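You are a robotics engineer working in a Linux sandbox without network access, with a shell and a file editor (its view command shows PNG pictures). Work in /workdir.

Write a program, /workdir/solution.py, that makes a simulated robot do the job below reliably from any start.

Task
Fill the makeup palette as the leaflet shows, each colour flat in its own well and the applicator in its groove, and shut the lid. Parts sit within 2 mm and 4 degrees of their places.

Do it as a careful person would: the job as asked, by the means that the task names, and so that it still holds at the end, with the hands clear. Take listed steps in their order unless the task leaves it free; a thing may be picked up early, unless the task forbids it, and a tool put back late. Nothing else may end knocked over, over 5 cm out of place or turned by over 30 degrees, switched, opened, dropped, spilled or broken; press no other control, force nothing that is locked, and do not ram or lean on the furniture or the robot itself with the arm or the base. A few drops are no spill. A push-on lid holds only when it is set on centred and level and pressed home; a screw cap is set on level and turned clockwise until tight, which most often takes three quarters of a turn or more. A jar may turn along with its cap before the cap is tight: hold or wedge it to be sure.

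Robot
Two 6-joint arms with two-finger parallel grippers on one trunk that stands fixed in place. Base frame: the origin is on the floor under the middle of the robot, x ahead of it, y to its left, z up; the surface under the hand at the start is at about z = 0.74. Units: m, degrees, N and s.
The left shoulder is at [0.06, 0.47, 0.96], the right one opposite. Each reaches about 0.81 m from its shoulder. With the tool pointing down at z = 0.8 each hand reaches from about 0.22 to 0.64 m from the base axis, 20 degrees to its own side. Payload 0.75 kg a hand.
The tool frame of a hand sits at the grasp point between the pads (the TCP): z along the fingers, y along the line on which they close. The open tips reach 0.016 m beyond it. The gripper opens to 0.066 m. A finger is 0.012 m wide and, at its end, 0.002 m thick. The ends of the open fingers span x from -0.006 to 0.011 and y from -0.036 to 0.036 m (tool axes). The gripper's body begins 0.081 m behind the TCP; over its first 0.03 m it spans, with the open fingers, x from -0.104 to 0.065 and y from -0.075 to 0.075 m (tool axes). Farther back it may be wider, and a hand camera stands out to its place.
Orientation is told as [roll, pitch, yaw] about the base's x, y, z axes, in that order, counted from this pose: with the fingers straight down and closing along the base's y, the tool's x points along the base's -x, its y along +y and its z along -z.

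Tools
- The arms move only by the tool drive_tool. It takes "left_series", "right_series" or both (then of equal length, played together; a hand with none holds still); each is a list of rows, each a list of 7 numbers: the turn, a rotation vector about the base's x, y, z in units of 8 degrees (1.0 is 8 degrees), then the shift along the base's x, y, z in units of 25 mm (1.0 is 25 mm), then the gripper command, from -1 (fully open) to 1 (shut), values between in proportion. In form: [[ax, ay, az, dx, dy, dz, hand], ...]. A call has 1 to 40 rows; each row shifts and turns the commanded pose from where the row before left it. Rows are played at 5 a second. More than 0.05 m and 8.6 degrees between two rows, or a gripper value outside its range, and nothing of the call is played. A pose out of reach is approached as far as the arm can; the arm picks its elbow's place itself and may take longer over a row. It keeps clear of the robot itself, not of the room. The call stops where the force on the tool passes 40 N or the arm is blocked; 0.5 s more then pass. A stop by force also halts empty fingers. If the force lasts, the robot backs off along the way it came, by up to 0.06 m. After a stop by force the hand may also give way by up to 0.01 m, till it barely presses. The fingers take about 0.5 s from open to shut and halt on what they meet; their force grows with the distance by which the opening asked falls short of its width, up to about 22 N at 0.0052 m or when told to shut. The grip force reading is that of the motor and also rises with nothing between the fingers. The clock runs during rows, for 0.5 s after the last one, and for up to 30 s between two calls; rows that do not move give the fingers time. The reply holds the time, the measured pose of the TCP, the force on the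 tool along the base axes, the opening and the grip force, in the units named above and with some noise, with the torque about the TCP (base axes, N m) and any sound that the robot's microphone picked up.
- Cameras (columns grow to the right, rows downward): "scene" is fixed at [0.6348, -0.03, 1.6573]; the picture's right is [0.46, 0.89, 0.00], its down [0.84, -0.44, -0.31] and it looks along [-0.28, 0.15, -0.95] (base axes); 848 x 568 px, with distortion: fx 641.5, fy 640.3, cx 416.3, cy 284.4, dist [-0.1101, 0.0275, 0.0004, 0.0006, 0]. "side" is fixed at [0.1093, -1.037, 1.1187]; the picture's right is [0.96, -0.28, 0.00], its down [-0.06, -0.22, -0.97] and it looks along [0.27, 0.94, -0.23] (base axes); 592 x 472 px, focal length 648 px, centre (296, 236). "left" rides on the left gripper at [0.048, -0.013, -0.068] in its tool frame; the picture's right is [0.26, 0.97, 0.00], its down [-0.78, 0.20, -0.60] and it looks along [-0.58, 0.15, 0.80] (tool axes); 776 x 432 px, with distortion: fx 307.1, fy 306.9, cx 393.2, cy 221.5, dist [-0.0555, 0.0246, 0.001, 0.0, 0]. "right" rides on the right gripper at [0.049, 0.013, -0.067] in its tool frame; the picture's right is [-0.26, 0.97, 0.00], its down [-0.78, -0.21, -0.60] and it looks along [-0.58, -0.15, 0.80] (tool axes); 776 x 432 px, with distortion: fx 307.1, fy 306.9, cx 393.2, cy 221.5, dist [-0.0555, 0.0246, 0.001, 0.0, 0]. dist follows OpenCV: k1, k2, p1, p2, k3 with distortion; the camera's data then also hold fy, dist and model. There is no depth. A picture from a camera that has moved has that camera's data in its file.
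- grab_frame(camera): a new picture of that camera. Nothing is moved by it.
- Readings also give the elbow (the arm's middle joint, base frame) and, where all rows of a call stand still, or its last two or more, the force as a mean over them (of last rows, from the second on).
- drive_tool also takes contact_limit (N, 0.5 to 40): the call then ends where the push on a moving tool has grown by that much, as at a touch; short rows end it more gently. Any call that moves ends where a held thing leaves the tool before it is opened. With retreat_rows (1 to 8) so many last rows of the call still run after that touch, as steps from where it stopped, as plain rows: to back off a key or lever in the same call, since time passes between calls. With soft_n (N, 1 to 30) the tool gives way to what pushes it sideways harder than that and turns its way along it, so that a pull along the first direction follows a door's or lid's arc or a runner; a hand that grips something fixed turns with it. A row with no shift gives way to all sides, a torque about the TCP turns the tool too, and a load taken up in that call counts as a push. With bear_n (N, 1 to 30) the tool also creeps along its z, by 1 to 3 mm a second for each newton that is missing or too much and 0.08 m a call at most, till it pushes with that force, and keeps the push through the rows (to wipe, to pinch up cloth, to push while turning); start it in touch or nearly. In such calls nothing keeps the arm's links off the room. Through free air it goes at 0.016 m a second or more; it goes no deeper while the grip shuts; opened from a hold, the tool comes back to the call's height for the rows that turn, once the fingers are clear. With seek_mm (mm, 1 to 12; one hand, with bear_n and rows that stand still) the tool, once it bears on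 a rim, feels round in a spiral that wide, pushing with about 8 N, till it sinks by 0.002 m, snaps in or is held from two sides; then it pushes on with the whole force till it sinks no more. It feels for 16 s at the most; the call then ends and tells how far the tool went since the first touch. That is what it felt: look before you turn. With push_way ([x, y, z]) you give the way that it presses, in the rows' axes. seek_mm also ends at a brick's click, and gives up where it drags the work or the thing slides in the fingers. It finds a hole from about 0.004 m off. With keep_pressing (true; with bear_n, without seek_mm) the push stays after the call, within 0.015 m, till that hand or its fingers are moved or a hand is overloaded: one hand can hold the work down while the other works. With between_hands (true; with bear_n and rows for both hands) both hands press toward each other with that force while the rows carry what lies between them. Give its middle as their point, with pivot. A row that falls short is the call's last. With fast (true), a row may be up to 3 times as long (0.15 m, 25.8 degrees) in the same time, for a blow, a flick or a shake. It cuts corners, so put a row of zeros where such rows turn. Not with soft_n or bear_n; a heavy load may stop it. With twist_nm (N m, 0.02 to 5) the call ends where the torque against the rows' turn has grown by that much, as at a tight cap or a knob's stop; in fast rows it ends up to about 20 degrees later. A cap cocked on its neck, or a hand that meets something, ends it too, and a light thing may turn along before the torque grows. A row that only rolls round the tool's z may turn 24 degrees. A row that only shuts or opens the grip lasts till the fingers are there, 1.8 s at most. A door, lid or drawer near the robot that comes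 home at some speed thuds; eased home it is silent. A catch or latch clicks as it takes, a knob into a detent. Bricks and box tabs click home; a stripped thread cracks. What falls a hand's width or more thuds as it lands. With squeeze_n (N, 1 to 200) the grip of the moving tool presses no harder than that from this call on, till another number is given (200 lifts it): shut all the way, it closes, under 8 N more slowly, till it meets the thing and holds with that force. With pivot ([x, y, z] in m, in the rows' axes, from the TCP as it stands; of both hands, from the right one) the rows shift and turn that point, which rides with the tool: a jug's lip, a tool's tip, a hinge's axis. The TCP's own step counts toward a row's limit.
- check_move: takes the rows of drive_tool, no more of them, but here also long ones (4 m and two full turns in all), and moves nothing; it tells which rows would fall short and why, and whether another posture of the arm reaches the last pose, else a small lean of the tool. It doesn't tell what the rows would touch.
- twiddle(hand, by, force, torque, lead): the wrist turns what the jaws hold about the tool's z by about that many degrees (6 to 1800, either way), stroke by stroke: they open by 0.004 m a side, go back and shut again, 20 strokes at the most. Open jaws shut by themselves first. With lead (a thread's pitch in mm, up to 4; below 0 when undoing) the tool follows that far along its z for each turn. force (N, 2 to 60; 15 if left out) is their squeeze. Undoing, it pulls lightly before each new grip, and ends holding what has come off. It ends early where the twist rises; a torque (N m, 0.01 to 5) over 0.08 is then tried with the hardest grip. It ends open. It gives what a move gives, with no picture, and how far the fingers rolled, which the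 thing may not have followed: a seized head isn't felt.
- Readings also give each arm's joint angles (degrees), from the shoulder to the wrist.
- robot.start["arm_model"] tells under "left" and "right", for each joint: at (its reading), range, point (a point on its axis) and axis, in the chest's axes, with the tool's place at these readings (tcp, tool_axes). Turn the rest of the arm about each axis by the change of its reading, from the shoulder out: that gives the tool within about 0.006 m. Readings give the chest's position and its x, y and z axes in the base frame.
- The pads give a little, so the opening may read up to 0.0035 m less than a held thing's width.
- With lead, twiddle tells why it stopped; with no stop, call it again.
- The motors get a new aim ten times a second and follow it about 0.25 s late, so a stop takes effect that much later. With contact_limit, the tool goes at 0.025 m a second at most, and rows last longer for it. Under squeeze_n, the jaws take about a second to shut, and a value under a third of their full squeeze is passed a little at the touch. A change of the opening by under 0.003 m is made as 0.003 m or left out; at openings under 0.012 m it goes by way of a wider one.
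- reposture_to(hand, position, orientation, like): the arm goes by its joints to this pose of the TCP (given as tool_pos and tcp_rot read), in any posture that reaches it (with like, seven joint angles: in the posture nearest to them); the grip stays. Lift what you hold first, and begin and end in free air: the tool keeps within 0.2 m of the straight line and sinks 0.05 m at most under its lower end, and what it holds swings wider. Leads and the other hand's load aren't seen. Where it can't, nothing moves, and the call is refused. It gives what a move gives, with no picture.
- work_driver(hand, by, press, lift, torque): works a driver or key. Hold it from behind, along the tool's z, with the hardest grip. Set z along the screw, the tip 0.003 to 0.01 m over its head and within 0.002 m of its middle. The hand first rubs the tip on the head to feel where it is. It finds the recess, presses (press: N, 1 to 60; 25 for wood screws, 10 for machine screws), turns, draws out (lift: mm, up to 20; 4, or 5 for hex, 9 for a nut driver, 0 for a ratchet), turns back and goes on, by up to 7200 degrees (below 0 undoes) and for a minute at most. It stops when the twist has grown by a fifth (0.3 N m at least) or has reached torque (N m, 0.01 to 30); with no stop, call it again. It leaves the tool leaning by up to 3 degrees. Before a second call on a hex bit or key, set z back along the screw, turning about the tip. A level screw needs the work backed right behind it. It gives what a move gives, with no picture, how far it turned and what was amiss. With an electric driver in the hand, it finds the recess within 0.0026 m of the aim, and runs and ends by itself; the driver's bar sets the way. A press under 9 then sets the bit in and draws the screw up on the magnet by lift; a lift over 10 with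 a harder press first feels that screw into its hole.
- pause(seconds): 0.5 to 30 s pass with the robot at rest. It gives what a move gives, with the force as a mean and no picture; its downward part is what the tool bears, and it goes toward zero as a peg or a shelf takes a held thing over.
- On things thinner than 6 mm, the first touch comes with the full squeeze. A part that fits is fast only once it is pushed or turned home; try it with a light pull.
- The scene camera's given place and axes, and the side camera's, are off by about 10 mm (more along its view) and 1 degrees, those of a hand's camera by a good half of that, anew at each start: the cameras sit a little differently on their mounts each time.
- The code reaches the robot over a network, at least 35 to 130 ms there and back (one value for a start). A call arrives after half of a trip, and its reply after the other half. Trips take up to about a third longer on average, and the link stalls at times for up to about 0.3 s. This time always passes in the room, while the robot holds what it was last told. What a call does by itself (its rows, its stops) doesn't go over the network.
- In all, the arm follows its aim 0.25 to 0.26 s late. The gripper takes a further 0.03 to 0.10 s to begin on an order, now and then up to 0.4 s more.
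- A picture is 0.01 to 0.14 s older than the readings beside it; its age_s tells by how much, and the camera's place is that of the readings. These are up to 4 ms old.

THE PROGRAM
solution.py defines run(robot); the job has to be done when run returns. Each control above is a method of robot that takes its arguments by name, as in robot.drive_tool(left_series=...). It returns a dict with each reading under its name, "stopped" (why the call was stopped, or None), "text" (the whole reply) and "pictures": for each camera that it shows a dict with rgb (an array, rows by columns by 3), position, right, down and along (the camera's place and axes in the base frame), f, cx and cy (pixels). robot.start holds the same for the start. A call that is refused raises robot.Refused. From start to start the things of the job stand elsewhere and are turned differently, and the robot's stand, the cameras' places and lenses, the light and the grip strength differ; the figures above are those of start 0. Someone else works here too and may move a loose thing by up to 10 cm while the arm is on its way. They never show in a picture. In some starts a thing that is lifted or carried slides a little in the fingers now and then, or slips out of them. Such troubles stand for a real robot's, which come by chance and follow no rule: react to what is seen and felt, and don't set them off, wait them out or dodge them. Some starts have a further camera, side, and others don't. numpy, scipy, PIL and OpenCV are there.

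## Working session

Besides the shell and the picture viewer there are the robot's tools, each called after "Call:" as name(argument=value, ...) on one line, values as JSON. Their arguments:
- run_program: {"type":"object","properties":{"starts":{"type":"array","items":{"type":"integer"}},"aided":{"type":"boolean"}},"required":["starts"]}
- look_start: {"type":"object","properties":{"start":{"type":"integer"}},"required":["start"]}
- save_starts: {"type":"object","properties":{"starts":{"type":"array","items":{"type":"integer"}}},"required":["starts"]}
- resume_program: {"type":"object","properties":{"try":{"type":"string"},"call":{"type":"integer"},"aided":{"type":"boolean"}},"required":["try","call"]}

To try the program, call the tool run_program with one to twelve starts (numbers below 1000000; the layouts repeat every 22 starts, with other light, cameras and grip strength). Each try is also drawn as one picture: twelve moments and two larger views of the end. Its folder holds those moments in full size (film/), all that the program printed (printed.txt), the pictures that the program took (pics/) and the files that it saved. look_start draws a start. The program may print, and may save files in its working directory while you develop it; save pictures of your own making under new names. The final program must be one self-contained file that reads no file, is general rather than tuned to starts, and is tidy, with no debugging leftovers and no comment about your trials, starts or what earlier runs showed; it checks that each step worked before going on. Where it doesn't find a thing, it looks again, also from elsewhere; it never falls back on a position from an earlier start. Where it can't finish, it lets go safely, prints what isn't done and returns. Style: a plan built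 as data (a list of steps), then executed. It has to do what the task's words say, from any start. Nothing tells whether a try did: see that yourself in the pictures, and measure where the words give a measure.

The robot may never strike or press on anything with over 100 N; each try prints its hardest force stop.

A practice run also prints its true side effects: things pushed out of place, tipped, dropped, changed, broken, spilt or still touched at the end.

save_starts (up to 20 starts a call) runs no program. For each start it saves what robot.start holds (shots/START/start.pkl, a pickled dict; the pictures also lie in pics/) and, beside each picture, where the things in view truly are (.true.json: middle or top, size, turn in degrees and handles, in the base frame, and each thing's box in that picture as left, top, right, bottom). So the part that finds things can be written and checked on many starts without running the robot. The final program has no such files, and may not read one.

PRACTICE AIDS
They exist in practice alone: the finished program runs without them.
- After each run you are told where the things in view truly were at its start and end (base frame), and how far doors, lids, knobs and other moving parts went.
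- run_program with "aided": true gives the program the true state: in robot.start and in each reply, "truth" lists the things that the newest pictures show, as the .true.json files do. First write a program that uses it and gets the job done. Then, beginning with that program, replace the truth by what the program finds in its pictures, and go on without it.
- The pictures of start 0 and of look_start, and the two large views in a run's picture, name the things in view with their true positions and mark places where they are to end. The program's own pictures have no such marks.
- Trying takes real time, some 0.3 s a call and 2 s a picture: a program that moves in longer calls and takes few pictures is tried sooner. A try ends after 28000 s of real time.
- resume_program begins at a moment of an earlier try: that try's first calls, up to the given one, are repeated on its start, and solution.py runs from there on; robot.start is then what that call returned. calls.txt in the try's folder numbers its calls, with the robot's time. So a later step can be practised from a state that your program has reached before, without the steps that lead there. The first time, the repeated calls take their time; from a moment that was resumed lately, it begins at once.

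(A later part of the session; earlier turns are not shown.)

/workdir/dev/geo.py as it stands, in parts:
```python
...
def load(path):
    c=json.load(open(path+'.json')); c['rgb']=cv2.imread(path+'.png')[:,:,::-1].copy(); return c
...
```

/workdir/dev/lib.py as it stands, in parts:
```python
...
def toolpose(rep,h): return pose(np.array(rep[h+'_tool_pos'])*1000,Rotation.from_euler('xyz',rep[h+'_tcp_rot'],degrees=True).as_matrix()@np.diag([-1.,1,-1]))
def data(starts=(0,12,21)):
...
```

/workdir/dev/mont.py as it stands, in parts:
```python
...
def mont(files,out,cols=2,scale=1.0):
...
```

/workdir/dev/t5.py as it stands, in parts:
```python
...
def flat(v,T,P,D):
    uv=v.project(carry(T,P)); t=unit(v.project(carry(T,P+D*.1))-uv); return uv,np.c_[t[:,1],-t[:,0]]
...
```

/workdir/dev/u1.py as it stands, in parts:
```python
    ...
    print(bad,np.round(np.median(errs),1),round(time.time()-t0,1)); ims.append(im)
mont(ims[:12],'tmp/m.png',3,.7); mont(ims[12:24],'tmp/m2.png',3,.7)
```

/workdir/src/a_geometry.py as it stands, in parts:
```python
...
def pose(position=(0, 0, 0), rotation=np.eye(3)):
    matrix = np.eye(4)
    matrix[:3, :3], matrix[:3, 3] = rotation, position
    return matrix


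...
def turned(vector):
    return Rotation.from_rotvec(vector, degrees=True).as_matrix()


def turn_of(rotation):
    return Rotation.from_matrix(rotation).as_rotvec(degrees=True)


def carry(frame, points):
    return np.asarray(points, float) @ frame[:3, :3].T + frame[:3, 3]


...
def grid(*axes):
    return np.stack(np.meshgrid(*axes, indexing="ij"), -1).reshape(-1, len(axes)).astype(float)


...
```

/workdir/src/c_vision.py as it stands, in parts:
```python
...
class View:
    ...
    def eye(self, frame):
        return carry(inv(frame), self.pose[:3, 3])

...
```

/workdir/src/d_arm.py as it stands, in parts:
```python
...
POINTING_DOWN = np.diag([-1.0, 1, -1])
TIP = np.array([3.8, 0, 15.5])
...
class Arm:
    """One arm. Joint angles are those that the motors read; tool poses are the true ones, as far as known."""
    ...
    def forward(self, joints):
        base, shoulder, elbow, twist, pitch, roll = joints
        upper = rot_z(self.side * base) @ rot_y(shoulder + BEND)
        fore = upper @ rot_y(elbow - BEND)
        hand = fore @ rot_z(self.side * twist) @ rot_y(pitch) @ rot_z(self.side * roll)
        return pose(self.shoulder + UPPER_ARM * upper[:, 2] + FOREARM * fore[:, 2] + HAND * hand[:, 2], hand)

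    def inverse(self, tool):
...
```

Call:
run_program(starts=[0], aided=true)

```text
start 0: the program ran to its end; ended at 604 s after 559 calls; force stops 0; side effects: none; picture: runs/010_start0/film.png
truly, at the start (base frame, m): makeup palette middle [0.458, -0.007, 0.748], turned -91.0 degrees; white eyeshadow pan middle [0.465, 0.16, 0.76], turned -90.0 degrees; yellow eyeshadow pan middle [0.41, 0.16, 0.76], turned -90.0 degrees; orange eyeshadow pan middle [0.52, 0.215, 0.76], turned -90.0 degrees; red eyeshadow pan middle [0.41, 0.27, 0.76], turned -90.0 degrees; purple eyeshadow pan middle [0.52, 0.16, 0.76], turned -90.0 degrees; blue eyeshadow pan middle [0.465, 0.27, 0.76], turned -90.0 degrees; green eyeshadow pan middle [0.41, 0.215, 0.76], turned -90.0 degrees; brown eyeshadow pan middle [0.52, 0.27, 0.76], turned -90.0 degrees; black eyeshadow pan middle [0.465, 0.215, 0.76], turned -90.0 degrees; highlighter pan middle [0.465, -0.17, 0.76], turned -87.0 degrees; blusher pan middle [0.41, -0.17, 0.76], turned -87.0 degrees; bronzer pan middle [0.52, -0.17, 0.76], turned -87.0 degrees; applicator middle [0.465, -0.235, 0.76], turned 0.0 degrees; palette lid middle [0.563, -0.008, 0.82], turned to 112.8 degrees (shut 0.0, open 115.0); blusher board middle [0.465, -0.195, 0.748], turned -90.0 degrees
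truly, at the end (base frame, m): makeup palette middle [0.458, -0.007, 0.748], turned -91.0 degrees; white eyeshadow pan middle [0.465, 0.16, 0.76], turned -90.0 degrees; yellow eyeshadow pan middle [0.41, 0.16, 0.76], turned -90.0 degrees; orange eyeshadow pan middle [0.52, 0.215, 0.76], turned -90.0 degrees; red eyeshadow pan middle [0.41, 0.27, 0.76], turned -90.0 degrees; purple eyeshadow pan middle [0.52, 0.16, 0.76], turned -90.0 degrees; blue eyeshadow pan middle [0.465, 0.27, 0.76], turned -90.0 degrees; green eyeshadow pan middle [0.41, 0.215, 0.76], turned -90.0 degrees; brown eyeshadow pan middle [0.52, 0.27, 0.76], turned -90.0 degrees; black eyeshadow pan middle [0.465, 0.215, 0.76], turned -90.0 degrees; highlighter pan middle [0.465, -0.17, 0.76], turned -87.0 degrees; blusher pan middle [0.41, -0.17, 0.76], turned -87.0 degrees; bronzer pan middle [0.52, -0.17, 0.76], turned -87.0 degrees; applicator middle [0.465, -0.235, 0.76], turned 0.0 degrees; palette lid middle [0.563, -0.008, 0.82], turned to 112.8 degrees (shut 0.0, open 115.0); eyeshadow board middle [0.465, 0.215, 0.748], turned -90.0 degrees
truly, parts that move: palette lid turns from 0 (shut) to 115 (open) degrees: 112.8 at the start, 112.8 to 112.8 on the way, 112.8 at the end
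 1.7, 1.3, 1.9, 2.2, 1.2, 2.7, 0.6, 1.4, 1.5, 1.5, 0.9]]
   [[3.4, 1.0, 1.8, 0.3], [3.5, 1.8, 1.7, 0.6, 2.8, 2.4, 2.8, 0.6, 0.3]]
   [[3.3, 2.2, 0.7, 1.0, 1.2, 0.9, 0.5, 0.6, 1.0, 0.7, 0.5, 0.4], [1.8, 0.4, 1.2, 1.1, 1.8, 2.1, 0.5, 2.8, 1.7, 1.8, 2.1, 0.7]]
   [[2.4, 0.8, 0.9, 0.8, 2.2, 1.7, 1.7, 1.1, 2.8, 2.3, 2.9, 0.8], [2.9, 0.6, 0.5]]
{'rest': 0, 'dead': 0.3, 'gain': 0.5, 'min': 0.08, 'kick': 0.6}
   [[4.5, 3.2, 1.6, 1.6, 1.4, 1.9, 1.7, 1.7, 1.2, 0.6, 1.3, 1.8], [1.3, 0.2, 0.1, 0.6, 1.7, 0.8, 1.0, 0.8, 0.4]]
   [[3.0, 1.9, 1.6, 0.7, 1.3, 1.9, 0.6, 0.2, 0.7, 0.9, 1.3, 1.2], [3.3, 1.9, 1.9, 1.3, 1.2, 1.3, 1.6, 0.5]]
   [[1.6, 1.3, 1.8, 1.1, 0.9, 0.7, 1.4, 1.0, 1.2, 0.8, 1.1, 1.8], [2.3, 2.5, 1.5, 2.1, 0.4, 1.8, 1.8, 1.7, 0.5, 1.1, 0.8, 0.7]]
   [[2.3, 2.0, 1.9, 1.5, 0.8, 0.9, 1.3, 1.2, 0.6, 0.4], [2.7, 2.0, 0.9, 0.5, 0.2]]
   [[2.5, 1.3, 0.6, 0.7, 1.2, 2.0, 1.7, 0.5], [2.5, 2.4, 1.3, 0.8, 0.9, 1.5, 0.2, 1.8, 0.5, 0.6, 1.6, 1.3]]
   [[0.9, 0.6, 1.5, 2.0, 0.8, 0.8, 0.7, 0.7, 1.7, 1.3, 1.6, 1.1], [0.9, 1.4, 2.4, 0.8, 0.8, 0.3]]
{'rest': 2, 'dead': 0.3, 'gain': 0.7, 'min': 0.1, 'kick': 0.8}
   [[1.5, 0.9, 1.2, 0.1], [1.1, 1.4, 0.7, 0.3, 1.2, 1.1, 0.6, 1.2, 1.3, 0.4]]
   [[2.3, 0.3, 0.5, 0.9, 0.4], [2.7, 1.9, 1.4, 1.0, 0.9, 1.7, 0.9, 0.2]]
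   [[2.9, 1.4, 1.1, 0.6, 1.0, 0.5, 0.4], [1.7, 0.9, 0.4, 0.5, 0.9, 0.8, 0.2]]
   [[1.6, 1.1, 2.6, 3.3, 1.6, 1.5, 2.1, 0.4], [3.3, 0.3, 0.3, 1.1, 0.6, 0.6, 0.5]]
   [[2.5, 5.1, 0.5, 2.0, 2.0, 0.6, 0.3, 0.6, 0.6, 0.8, 0.8, 1.6], [1.0, 0.7, 0.5]]
   [[3.0, 0.9, 1.0, 0.7, 0.7, 0.9, 0.9, 0.6, 1.2, 0.3], [2.2, 0.4, 0.4]]
{'rest': 0, 'dead': 0.45, 'gain': 0.7, 'min': 0.1, 'kick': 1}
   [[2.7, 3.1, 2.3, 0.5], [2.2, 2.5, 1.0, 1.0, 1.2, 1.2, 0.6, 0.8, 1.0, 1.3, 1.1, 0.6]]
   [[1.0, 4.0, 2.0, 0.6, 1.2, 0.6, 0.5], [1.4, 1.0, 0.8, 1.2, 1.1, 0.8, 1.1, 1.5, 0.8, 1.2, 1.7, 1.5]]
   [[1.8, 2.0, 2.8, 0.9, 0.4], [2.3, 2.3, 1.3, 0.7, 1.2, 2.0, 2.7, 1.6, 0.9, 1.2, 0.2]]
   [[1.4, 1.8, 2.0, 0.5], [3.7, 2.2, 1.4, 1.2, 0.2]]
   [[3.6, 0.8, 0.1, 0.1], [0.7, 0.5, 0.5, 0.1, 1.0, 1.7, 0.6, 0.5]]
   [[2.3, 2.2, 1.9, 1.5, 1.6, 1.2, 1.0, 0.9, 0.4, 0.4], [0.9, 0.7, 0.5, 0.2]]
all2 [0.76 0.61 0.64] [0.1  0.19 0.23 0.18 0.2  0.22] [ 0.36  0.17  1.4  -0.02  0.01  0.38]
all2 slow [1.39 0.7  0.97] [0.08 0.16 0.27 0.14 0.18 0.22] [ 0.17  0.52  0.95 -0.06 -0.15  0.32]
all4 [0.63 0.66 0.83] [0.12 0.18 0.37 0.24 0.35 0.3 ] [0.04 0.74 0.74 0.03 0.13 0.26]
upper [0.72 0.51 0.39] [0.07 0.12 0.23 0.12 0.18 0.16] [ 0.13  0.82  0.73 -0.28 -0.17  0.07]
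calls 560 cpu 2.3
```

```bash
cd /workdir; cat > dev/u3.py <<'E'
exec(open('/workdir/dev/lib.py').read())
L=pickle.load(open(sys.argv[1]+'/log.pkl','rb'))
class Rb: start=L[0][2]
a=Arm(Rb,'left'); out=[]
for n,k,rep in L[1:]:
    if n=='reposture_to' and k['hand']=='left':
        cmd=pose(np.array(k['position'])*1000,Rotation.from_euler('xyz',k['orientation'],degrees=True).as_matrix()@POINTING_DOWN); a.reading=rep
    if n=='drive_tool' and 'left_series' in k:
        c0=a.inverse(cmd)
        for r in k['left_series']:
            cmd=pose(cmd[:3,3]+25*np.array(r[3:6]),turned(8*np.array(r[:3]))@cmd[:3,:3])
        q0=a.joints; t0=a.reading['time_s']; p0=carry(a.tool,TIP); a.reading=rep; out.append((len(k['left_series']),rep['time_s']-t0,c0,a.inverse(cmd),q0,a.joints,carry(a.tool,TIP)-p0))
np.set_printoptions(formatter={'float':lambda x:'%5.2f'%x})
for n,dt,c0,c1,q0,q1,dp in out[int(sys.argv[2]):int(sys.argv[3])]:
    print(n,round(dt,1),'dc',(c1-c0)[:3],'dq',q1-q0,'q-c',q1-c1,'dp',dp)
pickle.dump(out,open('tmp/moves.pkl','wb'))
E
python dev/u3.py runs/010_start0 225 275; python dev/u3.py runs/010_start0 360 400
```

```text
1 0.8 dc [ 0.04  0.25 -0.16] dq [ 0.03  0.30 -0.17 -0.16 -0.06  0.16] q-c [-0.25  0.56  1.15 -0.37 -0.27  0.07] dp [ 0.41 -0.48 -1.70]
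5 1.5 dc [-1.40  3.69 -16.92] dq [-0.81  3.49 -16.47  3.25 12.51 -4.60] q-c [ 0.35  0.36  1.59 -0.11 -0.52  0.52] dp [27.09 -28.78 48.65]
7 2.0 dc [-0.10  3.03  3.38] dq [-0.14  3.44  1.71 -2.42 -6.07  1.84] q-c [ 0.31  0.77 -0.08 -0.23  0.00  0.18] dp [ 8.90 -2.13 -37.35]
1 0.9 dc [ 0.42 -1.11  0.44] dq [-0.05  0.04 -0.03  0.28  0.45 -0.22] q-c [-0.16  1.92 -0.55  0.05  0.45 -0.05] dp [-0.99  1.27 -0.88]
1 0.7 dc [ 0.12 -0.15  0.27] dq [ 0.04  0.08  0.49  0.10 -0.42 -0.12] q-c [-0.23  2.15 -0.34  0.15  0.04 -0.17] dp [-1.55  0.49 -3.33]
1 0.8 dc [ 0.07 -0.27  0.19] dq [-0.03  0.00  0.12  0.06 -0.04 -0.05] q-c [-0.33  2.42 -0.41  0.22 -0.00 -0.22] dp [-0.22  0.51 -0.72]
1 0.7 dc [ 0.08 -0.27  0.14] dq [ 0.07 -0.26  0.18 -0.12  0.15  0.13] q-c [-0.34  2.43 -0.37  0.10  0.15 -0.09] dp [-0.79  0.52  1.50]
1 0.8 dc [ 0.06 -0.11 -0.00] dq [ 0.13 -0.57  0.73 -0.04 -0.40 -0.01] q-c [-0.27  1.98  0.36  0.06 -0.25 -0.10] dp [-1.88  0.23  1.83]
1 0.7 dc [ 0.00  1.00 -0.75] dq [-0.00 -0.02  0.13  0.02 -0.24  0.00] q-c [-0.27  0.95  1.25  0.07 -0.49 -0.10] dp [ 0.01 -0.23 -0.28]
1 0.8 dc [ 0.00  0.08 -0.19] dq [ 0.00  0.00  0.00  0.00  0.00  0.00] q-c [-0.27  0.87  1.43  0.07 -0.49 -0.10] dp [ 0.00  0.00  0.00]
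1 0.8 dc [-0.00  0.08 -0.19] dq [ 0.04 -0.03 -0.19 -0.08  0.16  0.14] q-c [-0.24  0.77  1.42 -0.01 -0.33  0.04] dp [ 0.33 -0.50  1.32]
1 0.7 dc [-0.32  0.11 -0.15] dq [-0.04 -0.00 -0.40  0.12  0.12 -0.08] q-c [ 0.04  0.65  1.17  0.11 -0.21 -0.04] dp [ 1.13 -1.25  2.23]
1 0.8 dc [ 0.00  0.13  0.00] dq [ 0.02  0.17 -0.33 -0.05  0.20 -0.07] q-c [ 0.05  0.68  0.84  0.06 -0.01 -0.12] dp [ 0.50 -0.59  0.10]
1 0.7 dc [ 0.00  0.08  0.63] dq [ 0.01 -0.00  0.15 -0.07 -0.37  0.08] q-c [ 0.06  0.60  0.37 -0.01 -0.38 -0.04] dp [ 0.23 -0.44 -0.47]
1 0.8 dc [ 0.00  0.08  0.16] dq [-0.01  0.04  0.10 -0.01  0.23  0.02] q-c [ 0.05  0.56  0.30 -0.03 -0.15 -0.01] dp [-0.64  1.28 -1.25]
1 0.7 dc [ 0.32  0.61 -0.66] dq [ 0.07  0.78 -0.18 -0.08  0.25  0.03] q-c [-0.19  0.73  0.78 -0.11  0.10  0.01] dp [-1.20  0.96 -7.11]
1 0.8 dc [ 0.00  0.27 -0.13] dq [ 0.07  0.14 -0.03 -0.26 -0.10  0.35] q-c [-0.12  0.60  0.89 -0.37 -0.00  0.36] dp [ 0.14 -0.27 -0.98]
1 0.8 dc [ 0.00  0.19 -0.08] dq [-0.06  0.17 -0.02  0.13 -0.24 -0.21] q-c [-0.18  0.58  0.95 -0.23 -0.25  0.15] dp [ 0.38 -0.34 -1.50]
1 0.7 dc [ 0.00  0.06  0.57] dq [ 0.03  0.14 -0.06 -0.07 -0.29  0.09] q-c [-0.15  0.66  0.32 -0.30 -0.54  0.24] dp [ 0.43 -1.04 -0.67]
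1 0.8 dc [-0.00 -0.96  0.17] dq [ 0.01  0.04  0.11  0.19  0.34  0.00] q-c [-0.13  1.66  0.26 -0.10 -0.20  0.24] dp [-1.59  1.29 -1.58]
1 0.7 dc [-0.34 -0.02 -0.56] dq [-0.01 -0.03 -0.02  0.09  0.14 -0.08] q-c [ 0.19  1.65  0.80 -0.01 -0.06  0.16] dp [-0.22  0.21  0.28]
1 0.8 dc [-0.08  0.92 -0.08] dq [ 0.01  0.06 -0.13 -0.07 -0.01  0.04] q-c [ 0.29  0.79  0.75 -0.08 -0.07  0.21] dp [ 0.42 -0.51  0.22]
1 0.7 dc [-0.08  0.00 -0.00] dq [-0.09 -0.08  0.15  0.02 -0.09 -0.08] q-c [ 0.28  0.71  0.90 -0.06 -0.16  0.12] dp [ 0.40  0.80  0.00]
4 1.4 dc [-2.93  0.52 -10.93] dq [-2.97  0.41 -10.63  3.07  9.49 -5.58] q-c [ 0.24  0.59  1.20 -0.35 -0.18  0.65] dp [30.59  1.64 48.75]
8 2.1 dc [ 0.04  2.66  3.81] dq [-0.09  2.87  2.35 -0.95 -6.35  0.91] q-c [ 0.12  0.80 -0.26  0.27  0.32 -0.32] dp [ 5.11 -3.71 -37.12]
1 0.8 dc [ 0.35 -1.03  0.33] dq [ 0.07  0.06  0.40 -0.20 -0.28  0.16] q-c [-0.17  1.89 -0.19  0.07  0.05 -0.16] dp [-0.90  0.74 -2.72]
1 0.7 dc [ 0.04 -0.21  0.25] dq [-0.03 -0.03  0.42  0.06  0.15 -0.01] q-c [-0.25  2.07 -0.02  0.13  0.19 -0.17] dp [-1.48  2.20 -2.48]
1 0.8 dc [ 0.06 -0.17 -0.56] dq [ 0.10 -0.23  0.12 -0.23 -0.35  0.21] q-c [-0.21  2.00  0.66 -0.10 -0.16  0.04] dp [ 0.39 -1.27  2.28]
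1 0.7 dc [ 0.03 -0.11  0.61] dq [-0.02 -0.06  0.39  0.09 -0.16 -0.03] q-c [-0.27  2.05  0.44 -0.01 -0.32  0.02] dp [-0.94  1.02 -1.63]
1 0.8 dc [ 0.08 -0.11 -0.60] dq [ 0.05 -0.06 -0.11 -0.15  0.36  0.11] q-c [-0.30  2.10  0.94 -0.16  0.05  0.12] dp [-0.30  0.46  0.98]
1 0.8 dc [ 0.03  0.00 -0.16] dq [-0.05  0.02 -0.14  0.37 -0.16 -0.19] q-c [-0.38  2.12  0.96  0.21 -0.12 -0.07] dp [ 0.28 -1.29  0.62]
1 0.8 dc [-0.00 -0.06 -0.03] dq [ 0.04 -0.08  0.10 -0.10 -0.20  0.01] q-c [-0.34  2.10  1.08  0.10 -0.32 -0.06] dp [ 0.14 -0.43  0.53]
1 0.7 dc [ 0.00 -0.05  0.00] dq [ 0.02  0.05 -0.32 -0.07  0.21  0.11] q-c [-0.32  2.20  0.76  0.03 -0.11  0.05] dp [ 0.63 -0.60  1.32]
1 0.8 dc [ 0.00 -0.04  0.63] dq [ 0.10 -0.23  0.58 -0.19 -0.27 -0.02] q-c [-0.22  2.01  0.71 -0.15 -0.38  0.03] dp [-1.40  0.71 -0.70]
1 0.9 dc [-0.33  0.93 -0.62] dq [ 0.02  0.05 -0.08  0.02 -0.33 -0.00] q-c [ 0.12  1.12  1.25 -0.13 -0.71  0.02] dp [ 0.64 -1.38  0.35]
1 0.8 dc [-0.08 -0.96  0.63] dq [-0.01 -0.06  0.05 -0.10  0.52  0.14] q-c [ 0.19  2.03  0.67 -0.23 -0.19  0.17] dp [-0.74  1.93 -0.26]
1 0.7 dc [-0.08  0.97 -0.69] dq [ 0.03 -0.06  0.04  0.02 -0.34  0.01] q-c [ 0.30  1.00  1.39 -0.21 -0.53  0.18] dp [ 0.34 -1.18  0.75]
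1 0.8 dc [ 0.32  0.88 -0.67] dq [-0.05  0.40 -0.68  0.02  0.29 -0.01] q-c [-0.08  0.51  1.37 -0.19 -0.23  0.17] dp [ 1.51 -0.89 -0.30]
1 0.8 dc [ 0.05  0.74 -0.45] dq [ 0.02  0.56 -0.12 -0.12 -0.17  0.07] q-c [-0.11  0.33  1.69 -0.31 -0.40  0.24] dp [ 0.07 -0.05 -4.93]
1 0.7 dc [ 0.08  0.43 -0.32] dq [ 0.02  0.46 -0.46 -0.11 -0.06  0.17] q-c [-0.17  0.36  1.55 -0.42 -0.47  0.41] dp [ 1.13 -1.20 -1.88]
1 0.8 dc [ 0.08  0.19 -0.06] dq [-0.03  0.37 -0.56  0.27  0.42 -0.31] q-c [-0.28  0.55  1.05 -0.16 -0.05  0.10] dp [ 0.13 -0.58 -1.15]
1 0.7 dc [ 0.05  0.08  0.58] dq [ 0.03  0.09 -0.16 -0.00  0.08  0.02] q-c [-0.30  0.55  0.31 -0.16  0.03  0.12] dp [-0.00 -0.50  0.00]
1 0.8 dc [ 0.03  0.05  0.08] dq [ 0.10  0.07  0.11  0.02 -0.31  0.02] q-c [-0.23  0.57  0.34 -0.14 -0.28  0.14] dp [-0.70 -1.15 -1.08]
1 0.7 dc [-0.33 -0.94  0.16] dq [-0.01 -0.11  0.24  0.00  0.09  0.00] q-c [ 0.09  1.40  0.42 -0.13 -0.19  0.14] dp [-0.73  1.14 -0.43]
6 1.8 dc [-6.58 -17.68 21.78] dq [-6.52 -17.12 21.34  2.65 -4.77 -6.98] q-c [ 0.14  1.97 -0.02 -0.30  0.09  0.33] dp [-6.55 89.40 46.21]
8 2.1 dc [-0.05  4.33  3.05] dq [-0.12  2.85  3.17 -1.80 -6.32  2.20] q-c [ 0.08  0.48  0.10 -0.12 -0.03  0.18] dp [ 1.59  2.97 -37.41]
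1 0.8 dc [ 0.39 -0.92 -0.00] dq [ 0.06  0.05  0.08  0.01 -0.03  0.06] q-c [-0.25  1.46  0.18 -0.10 -0.06  0.24] dp [-0.72 -0.09 -0.92]
1 0.7 dc [ 0.06 -0.05 -0.58] dq [ 0.01 -0.10  0.17  0.09  0.00 -0.15] q-c [-0.30  1.41  0.93 -0.01 -0.06  0.09] dp [-0.83  0.40 -0.12]
1 0.8 dc [ 0.08  0.00 -0.13] dq [ 0.10  0.04 -0.08 -0.19 -0.00  0.14] q-c [-0.28  1.44  0.98 -0.20 -0.06  0.23] dp [ 0.03 -0.70  0.22]
1 0.7 dc [ 0.00 -0.02 -0.08] dq [ 0.03  0.01 -0.06  0.04  0.04 -0.10] q-c [-0.25  1.47  1.00 -0.16 -0.02  0.13] dp [-0.11 -0.41  0.20]
3 1.2 dc [ 0.00  1.23 -0.85] dq [ 0.02  0.01 -0.21  0.04 -0.03 -0.14] q-c [-0.05  0.27  1.17 -0.06  0.06  0.12] dp [ 0.72 -1.36  1.13]
3 1.1 dc [-0.43  0.00  0.75] dq [-0.08 -0.02  0.00 -0.02 -0.21 -0.06] q-c [ 0.29  0.24  0.42 -0.08 -0.15  0.06] dp [ 0.93 -0.24  0.43]
3 1.2 dc [ 0.00 -0.00  0.13] dq [-0.02  0.06 -0.04 -0.27  0.36  0.38] q-c [ 0.27  0.30  0.25 -0.35  0.21  0.44] dp [ 0.20  1.52 -0.53]
3 1.1 dc [ 0.51  0.03  0.00] dq [-0.00  0.08 -0.01  0.53  0.05 -0.41] q-c [-0.24  0.35  0.24  0.18  0.26  0.03] dp [-1.19 -0.32 -0.95]
9 2.4 dc [-11.12  8.59 -26.54] dq [-10.59  8.73 -25.87  7.28 14.58 -17.47] q-c [ 0.29  0.50  0.91 -0.46  0.07  0.49] dp [115.70  2.59 49.99]
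10 2.5 dc [-0.03  2.87  3.92] dq [-0.05  3.01  2.85 -0.86 -6.60  1.08] q-c [ 0.28  0.63 -0.15 -0.13  0.24 -0.13] dp [ 2.56 -1.10 -39.18]
3 1.2 dc [ 0.45 -1.39  0.34] dq [ 0.08  0.01  0.46 -0.08 -0.04  0.27] q-c [-0.09  2.03 -0.03 -0.21  0.21  0.14] dp [-2.27  1.18 -2.86]
3 1.1 dc [ 0.00 -0.20  0.04] dq [ 0.02 -0.13  0.16 -0.06 -0.12  0.06] q-c [-0.07  2.10  0.09 -0.27  0.08  0.20] dp [-0.18  0.09  0.52]
3 1.2 dc [ 0.00 -0.14 -0.00] dq [ 0.00 -0.03  0.03  0.05  0.09 -0.03] q-c [-0.07  2.20  0.12 -0.22  0.18  0.17] dp [-0.42  0.21 -0.02]
3 1.1 dc [ 0.00 -0.09 -0.80] dq [-0.01 -0.14 -0.13  0.11 -0.07 -0.02] q-c [-0.09  2.16  0.79 -0.11  0.10  0.15] dp [ 0.85 -0.96  2.25]
3 1.2 dc [ 0.19  2.06 -0.25] dq [ 0.09  0.10 -0.02  0.07 -0.21 -0.05] q-c [-0.18  0.20  1.02 -0.04 -0.11  0.10] dp [-0.30 -1.35 -0.68]
3 1.1 dc [ 0.10  0.74 -0.13] dq [ 0.04  1.03 -0.46 -0.03  0.50 -0.08] q-c [-0.25  0.49  0.68 -0.07  0.39  0.02] dp [-1.08  0.77 -8.15]
3 1.2 dc [ 0.09  0.14 -0.07] dq [ 0.02  0.16 -0.19  0.09  0.11 -0.14] q-c [-0.32  0.51  0.57  0.02  0.50 -0.12] dp [-0.03 -0.50 -0.62]
3 1.1 dc [ 0.10  0.05  0.00] dq [ 0.24  0.11  0.02 -0.20 -0.07  0.28] q-c [-0.19  0.56  0.59 -0.19  0.43  0.16] dp [-1.19 -1.39 -1.00]
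3 1.2 dc [-0.46 -1.23  0.75] dq [-0.14 -0.02  0.52  0.14 -0.34 -0.27] q-c [ 0.13  1.78  0.36 -0.05  0.10 -0.11] dp [-0.75  1.91 -2.53]
3 1.1 dc [ 0.00 -0.10 -0.88] dq [ 0.00 -0.05 -0.01  0.04 -0.16 -0.03] q-c [ 0.14  1.83  1.23 -0.01 -0.07 -0.14] dp [ 0.43 -0.64  0.73]
3 1.2 dc [-0.00 -0.10 -0.10] dq [ 0.01 -0.02 -0.36 -0.04  0.30  0.09] q-c [ 0.14  1.91  0.97 -0.06  0.23 -0.05] dp [ 0.93 -0.60  2.02]
5 1.6 dc [ 1.42 -7.62  4.28] dq [ 1.00 -7.41  3.24 -0.04  4.29  0.55] q-c [-0.27  2.12 -0.08 -0.14  0.12 -0.38] dp [-19.79  6.72 48.30]
10 2.5 dc [-0.08  4.52  2.81] dq [ 0.04  2.96  2.73 -0.36 -6.71  1.24] q-c [-0.15  0.57 -0.16  0.18  0.34 -0.60] dp [ 1.12 -3.43 -36.86]
3 1.2 dc [-0.56 -1.25  0.24] dq [-0.22  0.09  0.83  0.00 -0.52  0.26] q-c [ 0.19  1.90  0.43  0.18 -0.18 -0.34] dp [-1.16  3.70 -5.16]
3 1.1 dc [ 0.00 -0.22 -0.81] dq [ 0.02 -0.09 -0.53 -0.37  0.31  0.40] q-c [ 0.21  2.03  0.71 -0.19  0.13  0.07] dp [ 2.31 -0.89  3.76]
3 1.2 dc [ 0.45 -0.09  0.86] dq [ 0.13 -0.03  0.10 -0.12 -0.04  0.31] q-c [-0.11  2.08 -0.05 -0.30  0.10  0.37] dp [-0.89 -0.49 -0.20]
3 1.1 dc [-0.42 -0.07  0.09] dq [ 0.00 -0.12  0.26  0.01  0.08 -0.08] q-c [ 0.31  2.03  0.12 -0.30  0.17  0.29] dp [-1.14  1.03 -0.43]
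3 1.2 dc [-0.10  1.23 -0.85] dq [-0.03 -0.05  0.10  0.03 -0.27 -0.04] q-c [ 0.38  0.75  1.07 -0.27 -0.10  0.25] dp [ 0.43 -0.24  0.23]
3 1.1 dc [-0.00 -0.00 -0.06] dq [-0.02  0.03 -0.05  0.01  0.02 -0.03] q-c [ 0.37  0.77  1.08 -0.26 -0.08  0.22] dp [ 0.20 -0.00  0.00]
3 1.2 dc [ 0.00  0.72 -0.05] dq [-0.01  0.26 -0.06  0.16  0.18 -0.01] q-c [ 0.35  0.31  1.08 -0.11  0.09  0.22] dp [-0.78  0.45 -2.46]
3 1.1 dc [ 0.00  0.58 -0.11] dq [-0.01  0.65 -0.22 -0.00  0.09 -0.05] q-c [ 0.35  0.38  0.98 -0.11  0.19  0.16] dp [-0.29  0.38 -5.18]
3 1.2 dc [-0.00  0.15  0.00] dq [ 0.02  0.04  0.10 -0.22 -0.19  0.19] q-c [ 0.37  0.27  1.08 -0.33 -0.00  0.35] dp [ 0.23  0.21 -0.68]
3 1.1 dc [ 0.00  0.08 -0.00] dq [-0.01  0.17 -0.09 -0.01 -0.08 -0.00] q-c [ 0.35  0.36  0.99 -0.33 -0.08  0.35] dp [ 0.40 -0.20 -1.00]
3 1.2 dc [ 0.43 -1.25  0.84] dq [-0.02  0.01 -0.00  0.11  0.40 -0.10] q-c [-0.10  1.62  0.14 -0.23  0.32  0.25] dp [-0.97  1.06 -0.56]
3 1.1 dc [ 0.10  1.23 -0.80] dq [-0.04 -0.00 -0.06  0.34 -0.03 -0.38] q-c [-0.24  0.39  0.88  0.11  0.28 -0.13] dp [-0.03 -0.66  0.30]
12 3.0 dc [ 6.88 16.62 -40.75] dq [ 6.88 16.69 -40.40 -0.70 24.41  3.50] q-c [-0.24  0.46  1.23 -0.08  0.01 -0.09] dp [16.08 -104.94 46.63]
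10 2.6 dc [ 0.00  1.58  5.07] dq [ 0.04  1.69  4.19 -0.21 -6.92  0.96] q-c [-0.20  0.57  0.35 -0.03  0.12 -0.16] dp [ 1.51 -4.06 -37.36]
3 1.1 dc [-0.45 -1.44  0.33] dq [ 0.03  0.06  0.52 -0.05 -0.11  0.14] q-c [ 0.28  2.06  0.53 -0.08  0.01 -0.02] dp [-1.46  1.39 -3.76]
3 1.2 dc [-0.06 -0.31  0.06] dq [-0.17 -0.04  0.03  0.15  0.51 -0.05] q-c [ 0.17  2.33  0.50  0.07  0.52 -0.07] dp [-0.08  2.50 -0.38]
3 1.1 dc [ 0.44 -0.12 -1.05] dq [ 0.08 -0.27 -0.89 -0.09 -0.35  0.05] q-c [-0.18  2.18  0.66 -0.02  0.17 -0.02] dp [ 3.23 -4.87  9.12]
3 1.2 dc [ 0.00 -0.05  1.27] dq [ 0.01 -0.24  0.27  0.05  0.28 -0.01] q-c [-0.17  2.00 -0.34  0.03  0.45 -0.03] dp [-1.25  1.15  0.55]
3 1.1 dc [-0.42  1.41  0.16] dq [-0.04  0.13  1.18  0.08 -0.71 -0.08] q-c [ 0.21  0.72  0.68  0.12 -0.26 -0.11] dp [-2.02  2.28 -8.19]
3 1.1 dc [-0.02 -1.31 -0.89] dq [-0.01 -0.09 -1.81 -0.25  1.40  0.13] q-c [ 0.22  1.94 -0.24 -0.14  1.14  0.02] dp [ 3.15 -1.62 11.09]
3 1.2 dc [ 0.46  1.61  0.84] dq [ 0.03  0.16  1.19  0.05 -0.96  0.01] q-c [-0.21  0.48  0.12 -0.08  0.18  0.02] dp [-1.99  1.13 -8.26]
```

```bash
cd /workdir; cat > dev/u4.py <<'E'
exec(open('/workdir/dev/lib.py').read())
L=pickle.load(open(sys.argv[1]+'/log.pkl','rb'))
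class Rb: start=L[0][2]
a=Arm(Rb,'left'); out=[]
def Jac(q):
    T=a.forward(q); J=[]
    for e in np.eye(6)*.01:
        U=a.forward(q+e); J.append(np.r_[(U[:3,3]-T[:3,3])/1000,np.radians(turn_of(U[:3,:3]@T[:3,:3].T))]/np.radians(.01))
    return np.array(J).T
for n,k,rep in L[1:]:
    if n=='reposture_to' and k['hand']=='left':
        cmd=pose(np.array(k['position'])*1000,Rotation.from_euler('xyz',k['orientation'],degrees=True).as_matrix()@POINTING_DOWN); a.reading=rep
    if n=='drive_tool' and 'left_series' in k:
        for r in k['left_series']:
            cmd=pose(cmd[:3,3]+25*np.array(r[3:6]),turned(8*np.array(r[:3]))@cmd[:3,:3])
        q0=a.joints; a.reading=rep; q=a.joints; T=a.forward(q); W=np.r_[rep['left_ft_force'],rep['left_moment']]
        out.append((a.inverse(cmd)-q,np.r_[cmd[:3,3]-T[:3,3],turn_of(cmd[:3,:3]@T[:3,:3].T)],W,Jac(q).T@W,q,q-q0))
dq,dx,W,tau,Q,mv=[np.array(x)[5:-32] for x in zip(*out)]
pickle.dump((dq,dx,W,tau,Q,mv),open('tmp/tau.pkl','wb'))
np.set_printoptions(formatter={'float':lambda x:'%6.3f'%x})
for name,X,Y in (('joint',dq,tau),('task',dx,W)):
    A=np.c_[X,np.ones(len(X))]; K=np.linalg.lstsq(A,Y,rcond=None)[0]; print(name); print(K.T); print('res',(A@K-Y).std(0),'of',Y.std(0))
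print(np.corrcoef(dq.T)); print(np.corrcoef(dx.T)); print(dx.std(0),dx.mean(0))
print(Q.mean(0))
E
python dev/u4.py runs/010_start0
```

```text
joint
[[-0.915 -0.214  0.331 -0.338  0.530  0.107 -0.038]
 [ 0.042 -1.348 -2.752 -0.578 -2.543 -0.487 -2.923]
 [ 0.353  0.976 -4.524 -1.202 -5.398 -0.734 -1.384]
 [-0.230 -0.014 -0.190 -0.245 -0.193 -0.078 -0.103]
 [ 0.295  1.237 -2.432 -0.577 -3.245 -0.341  0.025]
 [-0.000  0.004 -0.001 -0.202 -0.016 -0.166  0.010]]
res [ 0.323  0.690  1.439  0.108  0.953  0.059] of [ 0.462  1.495  2.816  0.153  1.909  0.064]
task
[[-1.376  1.276  1.138  3.759  2.470  0.700  0.011]
 [ 1.420 -1.687 -1.311 -4.514 -2.515 -0.216 -0.182]
 [-0.045 -0.158 -0.130  2.013  1.354  1.193  5.261]
 [-0.006 -0.005  0.001  0.032  0.010  0.042  0.047]
 [-0.010 -0.005 -0.000  0.015  0.002  0.087  0.061]
 [ 0.008  0.006 -0.000  0.041 -0.034 -0.110  0.014]]
res [ 4.093  4.561  1.020  0.095  0.088  0.063] of [ 6.930  7.929  2.775  0.097  0.091  0.066]
[[ 1.000 -0.031  0.124 -0.189 -0.075  0.232]
 [-0.031  1.000 -0.442  0.095  0.308 -0.133]
 [ 0.124 -0.442  1.000 -0.201 -0.549  0.292]
 [-0.189  0.095 -0.201  1.000  0.222 -0.776]
 [-0.075  0.308 -0.549  0.222  1.000 -0.246]
 [ 0.232 -0.133  0.292 -0.776 -0.246  1.000]]
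[[ 1.000  0.071  0.286 -0.357 -0.426  0.608]
 [ 0.071  1.000 -0.309  0.438  0.394  0.645]
 [ 0.286 -0.309  1.000 -0.937 -0.918  0.007]
 [-0.357  0.438 -0.937  1.000  0.920  0.014]
 [-0.426  0.394 -0.918  0.920  1.000  0.014]
 [ 0.608  0.645  0.007  0.014  0.014  1.000]]
[ 2.454  2.311  7.123  0.561  0.504  0.261] [ 3.301 -4.063 15.479 -1.333 -1.141 -0.023]
[48.682 39.034 73.543 -10.670 49.630 -150.650]
```

```bash
cd /workdir; cat > dev/u5.py <<'E'
exec(open('/workdir/dev/lib.py').read())
dq,dx,W,tau,Q,mv=pickle.load(open('tmp/tau.pkl','rb'))
M=pickle.load(open('tmp/moves.pkl','rb'))[5:-32]
dc=np.array([m[3]-m[2] for m in M]); small=abs(dc[:,3:]).max(1)<.01
np.set_printoptions(formatter={'float':lambda x:'%6.3f'%x})
print(small.sum())
A=dc[small][:,:3]; K=np.linalg.lstsq(A,mv[small],rcond=None)[0]; print(K.T,(A@K-mv[small]).std(0),mv[small].std(0))
print(np.corrcoef(mv[small].T))
for j in range(6):
    A=np.c_[np.delete(dq,j,1),np.ones(len(dq))]; k=np.linalg.lstsq(A,dq[:,j],rcond=None)[0]; print(j,k,(A@k-dq[:,j]).std(),dq[:,j].std())
size=norm(dc[small][:,:3],axis=1)
for lo,hi in ((0,.1),(.1,.2),(.2,.4),(.4,.8),(.8,1.3),(1.3,3)):
    s=(size>=lo)&(size<hi); print(lo,hi,s.sum(),mv[small][s].std(0))
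import matplotlib; matplotlib.use('Agg'); import matplotlib.pyplot as plt
f,ax=plt.subplots(2,3,figsize=(15,9))
for j in range(6): ax.flat[j].plot(dq[small,j],mv[small,j],'.'); ax.flat[j].grid()
plt.savefig('tmp/m.png')
E
python dev/u5.py
```

```text
460
[[ 0.199 -0.009 -0.000]
 [ 0.054  0.144 -0.007]
 [-0.069  0.007  0.295]
 [ 0.008 -0.001 -0.006]
 [ 0.051 -0.146 -0.091]
 [ 0.054 -0.010 -0.007]] [ 0.103  0.230  0.295  0.159  0.263  0.157] [ 0.118  0.261  0.343  0.159  0.289  0.158]
[[ 1.000 -0.024  0.035 -0.276  0.049  0.305]
 [-0.024  1.000 -0.330  0.026  0.043 -0.022]
 [ 0.035 -0.330  1.000 -0.097 -0.511  0.094]
 [-0.276  0.026 -0.097  1.000  0.076 -0.759]
 [ 0.049  0.043 -0.511  0.076  1.000 -0.046]
 [ 0.305 -0.022  0.094 -0.759 -0.046  1.000]]
0 [ 0.010  0.037 -0.039  0.013  0.232  0.059] 0.23942135139292925 0.24674229870271353
1 [ 0.076 -0.540 -0.007  0.250 -0.008 -1.526] 0.6744336666497572 0.755059836599598
2 [ 0.115 -0.212  0.297 -0.825  0.555 -0.857] 0.42261511622920034 0.5502090960237154
3 [-0.008 -0.000  0.019  0.039 -0.644  0.030] 0.1076306231473642 0.17148563899511493
4 [ 0.012  0.030 -0.252  0.183 -0.012 -0.087] 0.23338770541612974 0.28285080701403836
5 [ 0.064 -0.000  0.049 -0.884 -0.004  0.029] 0.12612259941176404 0.20659328161372376
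0 0.1 23 [ 0.060  0.076  0.179  0.079  0.134  0.082]
0.1 0.2 60 [ 0.076  0.164  0.233  0.155  0.253  0.181]
0.2 0.4 44 [ 0.088  0.191  0.249  0.120  0.208  0.131]
0.4 0.8 88 [ 0.130  0.251  0.324  0.181  0.251  0.159]
0.8 1.3 122 [ 0.113  0.262  0.363  0.166  0.324  0.161]
1.3 3 122 [ 0.144  0.318  0.421  0.160  0.335  0.162]Traceback (most recent call last):
  File "/workdir/dev/u5.py", line 14, in <module>
    import matplotlib; matplotlib.use('Agg'); import matplotlib.pyplot as plt
    ^^^^^^^^^^^^^^^^^
ModuleNotFoundError: No module named 'matplotlib'
```

```bash
cd /workdir; cat dev/e4.py | head -70; python - <<'E'
exec(open('/workdir/dev/lib.py').read())
for s,i,c,tag,pic,rep,tr in data((0,)): print(i,c,tag,rep.get(c+'_width'),'rgb' in pic, toolpose(rep,c)[:3,3].round() if c in('left','right') else '')
E
cat dev/t5.py | head -60
```

```text
def tool(yaw,tilt):
    return Rz(yaw)@Ry(-tilt)@R0
def run(robot):
    h=H(robot)
    T={t['name']:t for t in robot.start['truth']}
    pal=np.array(T['makeup palette']['centre']); blk=np.array(T['black eyeshadow pan']['centre']); hl=np.array(T['highlighter pan']['centre'])
    def jgo(a,q,g=None):
        q0=ik(a,*h.cmd[a]); 
        if g is not None: h.g[a]=g
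        n=max(2,int(np.abs(q-q0).max()/4)+1); rows=[]
        for i in range(1,n+1):
            p,R,_=fk(a,q0+(q-q0)*i/n); rows+=h.rows(a,p,R,step=0.04)
        for i in range(0,len(rows),40):
            rep=robot.drive_tool(**{a+'_series':rows[i:i+40]}); h.rec('',rep)
            if rep['stopped']: print(rep['stopped'])
    def tip(a,p,yaw,tilt,g=None,look=True):
        R=tool(yaw,tilt); q=ik(a,np.array(p)-R[:,2]*.016,R)
        if q is None or q[2]<30 or q[4]<15 or abs(q[5])>170: print('skip',p,yaw,tilt,q); return
        jgo(a,q,g)
        if look: h.look(a,tag=f'{a} {yaw} {tilt}'); print(a,np.round(p,3),yaw,tilt,q.round(0))
    try:
        for a,s in (('left',1),('right',-1)):
            tip(a,[0.28,s*0.3,0.95],0,0,look=False)
        for a in ('left','right'):
            for g in (-1,-0.5,0,0.3,0.7,1):
                h.g[a]=g; rep=robot.drive_tool(**{a+'_series':[[0]*6+[g]]*4}); h.rec('',rep); h.look(a,tag='finger')
            h.g[a]=-1
        h.look('scene','scene')
        a='left'
        w=pal+[-0.03,0.035,0]; w[2]=0.785; b=blk.copy(); b[2]=0.79; up=np.array([0,0,0.06])
        for yaw,tilt in ((-30,0),(-30,15),(-30,30),(0,25),(-70,25)):
            tip(a,b+up,yaw,tilt,g=-0.3,look=False); tip(a,b,yaw,tilt); tip(a,b+up/2,yaw,tilt,look=False)
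            tip(a,w+up/2,yaw,tilt,look=False); tip(a,w,yaw,tilt); tip(a,w+up,yaw,tilt,look=False)
        tip(a,[0.35,0.2,0.92],0,0,look=False)
        tip(a,[0.35,0.2,0.92],120,0,look=False)
        for yaw,tilt in ((165,-15),(165,-30),(190,-25)):
            tip(a,b+up,yaw,tilt,g=-0.3,look=False); tip(a,b,yaw,tilt); tip(a,b+up/2,yaw,tilt,look=False)
            tip(a,w+up/2,yaw,tilt,look=False); tip(a,w,yaw,tilt); tip(a,w+up,yaw,tilt,look=False)
        tip(a,[0.28,0.3,0.95],120,0,look=False)
        a='right'
        w=pal+[-0.03,-0.045,0]; w[2]=0.785; b=hl+[0,-0.02,0]; b[2]=0.79
        for yaw,tilt in ((0,0),(0,25),(90,25),(40,30)):
            tip(a,b+up,yaw,tilt,g=-0.8,look=False); tip(a,b,yaw,tilt); tip(a,b+up/2,yaw,tilt,look=False)
            tip(a,w+up/2,yaw,tilt,look=False); tip(a,w,yaw,tilt); tip(a,w+up,yaw,tilt,look=False)
        tip(a,[0.35,-0.2,0.92],0,0,look=False)
        tip(a,[0.35,-0.2,0.92],-120,0,look=False)
        for yaw,tilt in ((180,-25),(-90,-25)):
            tip(a,b+up,yaw,tilt,look=False); tip(a,b,yaw,tilt); tip(a,b+up/2,yaw,tilt,look=False)
            tip(a,w+up/2,yaw,tilt,look=False); tip(a,w,yaw,tilt); tip(a,w+up,yaw,tilt,look=False)
    finally:
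        h.save()
3 left finger 0.0659 True [279. 301. 970.]
5 left finger 0.05 True [279. 301. 970.]
7 left finger 0.0329 True [279. 301. 970.]
9 left finger 0.023 True [278. 301. 970.]
11 left finger 0.01 True [278. 301. 970.]
13 left finger 0.0 True [278. 301. 970.]
15 right finger 0.0659 True [ 279. -300.  972.]
17 right finger 0.05 True [ 279. -300.  972.]
19 right finger 0.0329 True [ 278. -300.  972.]
21 right finger 0.023 True [ 278. -300.  972.]
23 right finger 0.01 True [ 278. -300.  972.]
25 right finger 0.0 True [ 278. -300.  972.]
26 scene scene None True 
29 left left -30 0 0.0429 True [464. 216. 810.]
33 left left -30 0 0.0429 True [426.  30. 800.]
37 left left -30 15 0.0429 True [461. 219. 810.]
41 left left -30 15 0.0429 True [420.  34. 801.]
46 left left -30 30 0.0429 True [418.  38. 799.]
50 left left 0 25 0.0429 True [457. 217. 807.]
54 left left 0 25 0.0429 True [420.  32. 799.]
58 left left -70 25 0.0429 True [460. 222. 810.]
62 left left -70 25 0.0429 True [424.  36. 804.]
69 left left 165 -15 0.0429 True [459. 216. 809.]
73 left left 165 -15 0.0429 True [423.  31. 801.]
77 left left 165 -30 0.0429 True [457. 215. 808.]
81 left left 165 -30 0.0429 True [419.  33. 800.]
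85 left left 190 -25 0.0429 True [457. 215. 807.]
89 left left 190 -25 0.0429 True [419.  30. 797.]
95 right right 0 0 0.0597 True [ 462. -188.  812.]
99 right right 0 0 0.0597 True [426. -53. 805.]
103 right right 0 25 0.0597 True [ 458. -188.  812.]
107 right right 0 25 0.0597 True [419. -52. 803.]
111 right right 90 25 0.0597 True [ 464. -196.  810.]
115 right right 90 25 0.0597 True [428. -60. 806.]
121 right right 40 30 0.0597 True [421. -60. 805.]
128 right right 180 -25 0.0597 True [ 460. -191.  813.]
132 right right 180 -25 0.0597 True [422. -53. 805.]
137 right right -90 -25 0.0597 True [ 463. -195.  813.]
141 right right -90 -25 0.0597 True [428. -60. 806.]
exec(open('/workdir/dev/v0.py').read())
sys.path.append('dev'); from mont import mont
from scipy.optimize import least_squares
np.set_printoptions(suppress=True,precision=2,linewidth=160)
# g: top edge start y, top edge end x,y ; tip far corner x ; far edge end x,y; tip y far
g0=np.array([1.5,17,11, 1, -8,4.5, 0,11.])
def fmodel(g,w):
    P=[];D=[];S=[];I=[]
    for side in (1,-1):
        for k,(a,b,n) in enumerate((([g[1],g[2],-10],[g[7],g[0],16],12),([11,0,16],[g[3],g[6],16],8),([g[3],g[6],16],[g[4],g[5],-20],16))):
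            a=np.array(a,float);b=np.array(b,float); t=np.linspace(.08,.92,n)[:,None] if k!=1 else np.linspace(.2,.8,n)[:,None]
            p=(a+(b-a)*t+[0,w/2,0])*[1,side,1]; P.append(p); D.append(np.tile(unit(b-a)*[1,side,1]*side,(n,1))); I+= [k]*n
    return np.vstack(P),np.vstack(D),np.array(I)
def flat(v,T,P,D):
    uv=v.project(carry(T,P)); t=unit(v.project(carry(T,P+D*.1))-uv); return uv,np.c_[t[:,1],-t[:,0]]
def measure(v,T,P,D,reach):
    uv,n=flat(v,T,P,D); t=np.arange(-reach-1,reach+1.01,.5); pts=uv[:,None]+t[None,:,None]*n[:,None]
    prof=sample(v.soft,pts); s=-prof.mean(2); r=(s[:,2:]-s[:,:-2])/(prof.mean(2).max(1)[:,None]+20); t=t[1:-1]
    k=(r*np.exp(-.5*(t/reach)**2))[:,1:-1].argmax(1)+1; i=np.arange(len(k))
    a,b,d=r[i,k-1],r[i,k],r[i,k+1]; ok=(b>=a)&(b>=d)&(b>.03)
    off=t[k]+.25*(d-a)/np.maximum(2*b-a-d,1e-9)*ok
    return uv+off[:,None]*n,n,ok*np.clip(b/.12,0,1)
sets={}
for s,i,c,tag,pic,rep,tr in data():
    if tag=='finger' and rep[c+'_width']>.02:
        v=View(pic); v.soft=cv2.GaussianBlur(v.rgb,(0,0),.6); sets.setdefault((s,c),[]).append((v,rep[c+'_width']*1000,inv(v.pose)@toolpose(rep,c)))
g=g0.copy(); X={}
for key,L in sets.items():
    S=grid(np.arange(-14,14.1,1),np.arange(-14,14.1,1),np.arange(-14,14.1,2)); sc=0
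    for v,w,T in L:
        P,D,I=fmodel(g,w); uv,n=flat(v,T,P,D)
        b=cv2.GaussianBlur(np.log(v.rgb.mean(2)+10),(0,0),2.5); gr=np.dstack([cv2.Sobel(b,-1,1,0),cv2.Sobel(b,-1,0,1)])/8
        uv=v.project(carry(T,P)[None]+(S@T[:3,:3].T)[:,None]); sc=sc+np.tanh(-(sample(gr,uv)*n).sum(2)/.08).mean(1)
    X[key]=np.r_[S[sc.argmax()],0,0,0]; print(key,X[key],sc.max()/len(L))
for reach in (10,8,5,3,3,3):
    Ms={key:[measure(v,T@nudge(X[key],(0,0,16)),*fmodel(g,w)[:2],reach) for v,w,T in L] for key,L in sets.items()}
    def f(x):
        out=[]
        for j,(key,L) in enumerate(sets.items()):
            y=x[8+6*j:14+6*j]
            for (v,w,T),(q,n,ww) in zip(L,Ms[key]):
                out.append(((v.project(carry(T@nudge(y,(0,0,16)),fmodel(x[:8],w)[0]))-q)*n).sum(1)*ww**.5)
            out.append(y/[4,4,4,.6,.6,.6]*.5)
        return np.concatenate(out)
    r=least_squares(f,np.concatenate([g]+list(X.values())),loss='soft_l1',f_scale=.5,max_nfev=15); g=r.x[:8]
    for j,key in enumerate(sets): X[key]=r.x[8+6*j:14+6*j]
    print(g,np.sqrt(np.mean(np.minimum(r.fun**2,4))))
for k in X: print(k,X[k])
ims=[]
for key,L in sets.items():
  for v,w,T in (L[0],L[2]):
    im=cv2.resize((255*(v.rgb[:,:,::-1]/255.)**.6).astype(np.uint8)[80:280,230:600],None,fx=2,fy=2)
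    for a in v.project(carry(T@nudge(X[key],(0,0,16)),fmodel(g,w)[0])): cv2.circle(im,tuple(np.round(((a-[230,80])*2+.5)*16).astype(int)),20,(0,255,0),-1,cv2.LINE_AA,4)
    ims.append(im)
mont(ims[:8],'tmp/m.png',2)
pickle.dump({k:sets[k][0][2]@nudge(X[k],(0,0,16)) for k in X},open('tmp/mounts.pkl','wb'))
```

```bash
cd /workdir; python - <<'E'
exec(open('/workdir/dev/lib.py').read())
ims=[]
for s,i,c,tag,pic,rep,tr in data((0,21)):
    if (s,i) in ((0,77),(0,81),(0,128),(0,103)) or (s==21 and tag in('left 165 -30','right 180 -25') and toolpose(rep,c)[0,3]>0 and len(ims)<8): ims.append(pic['rgb'][:,:,::-1].copy())
mont(ims,'tmp/m.png',2)
E
```

```text
(no output)
```

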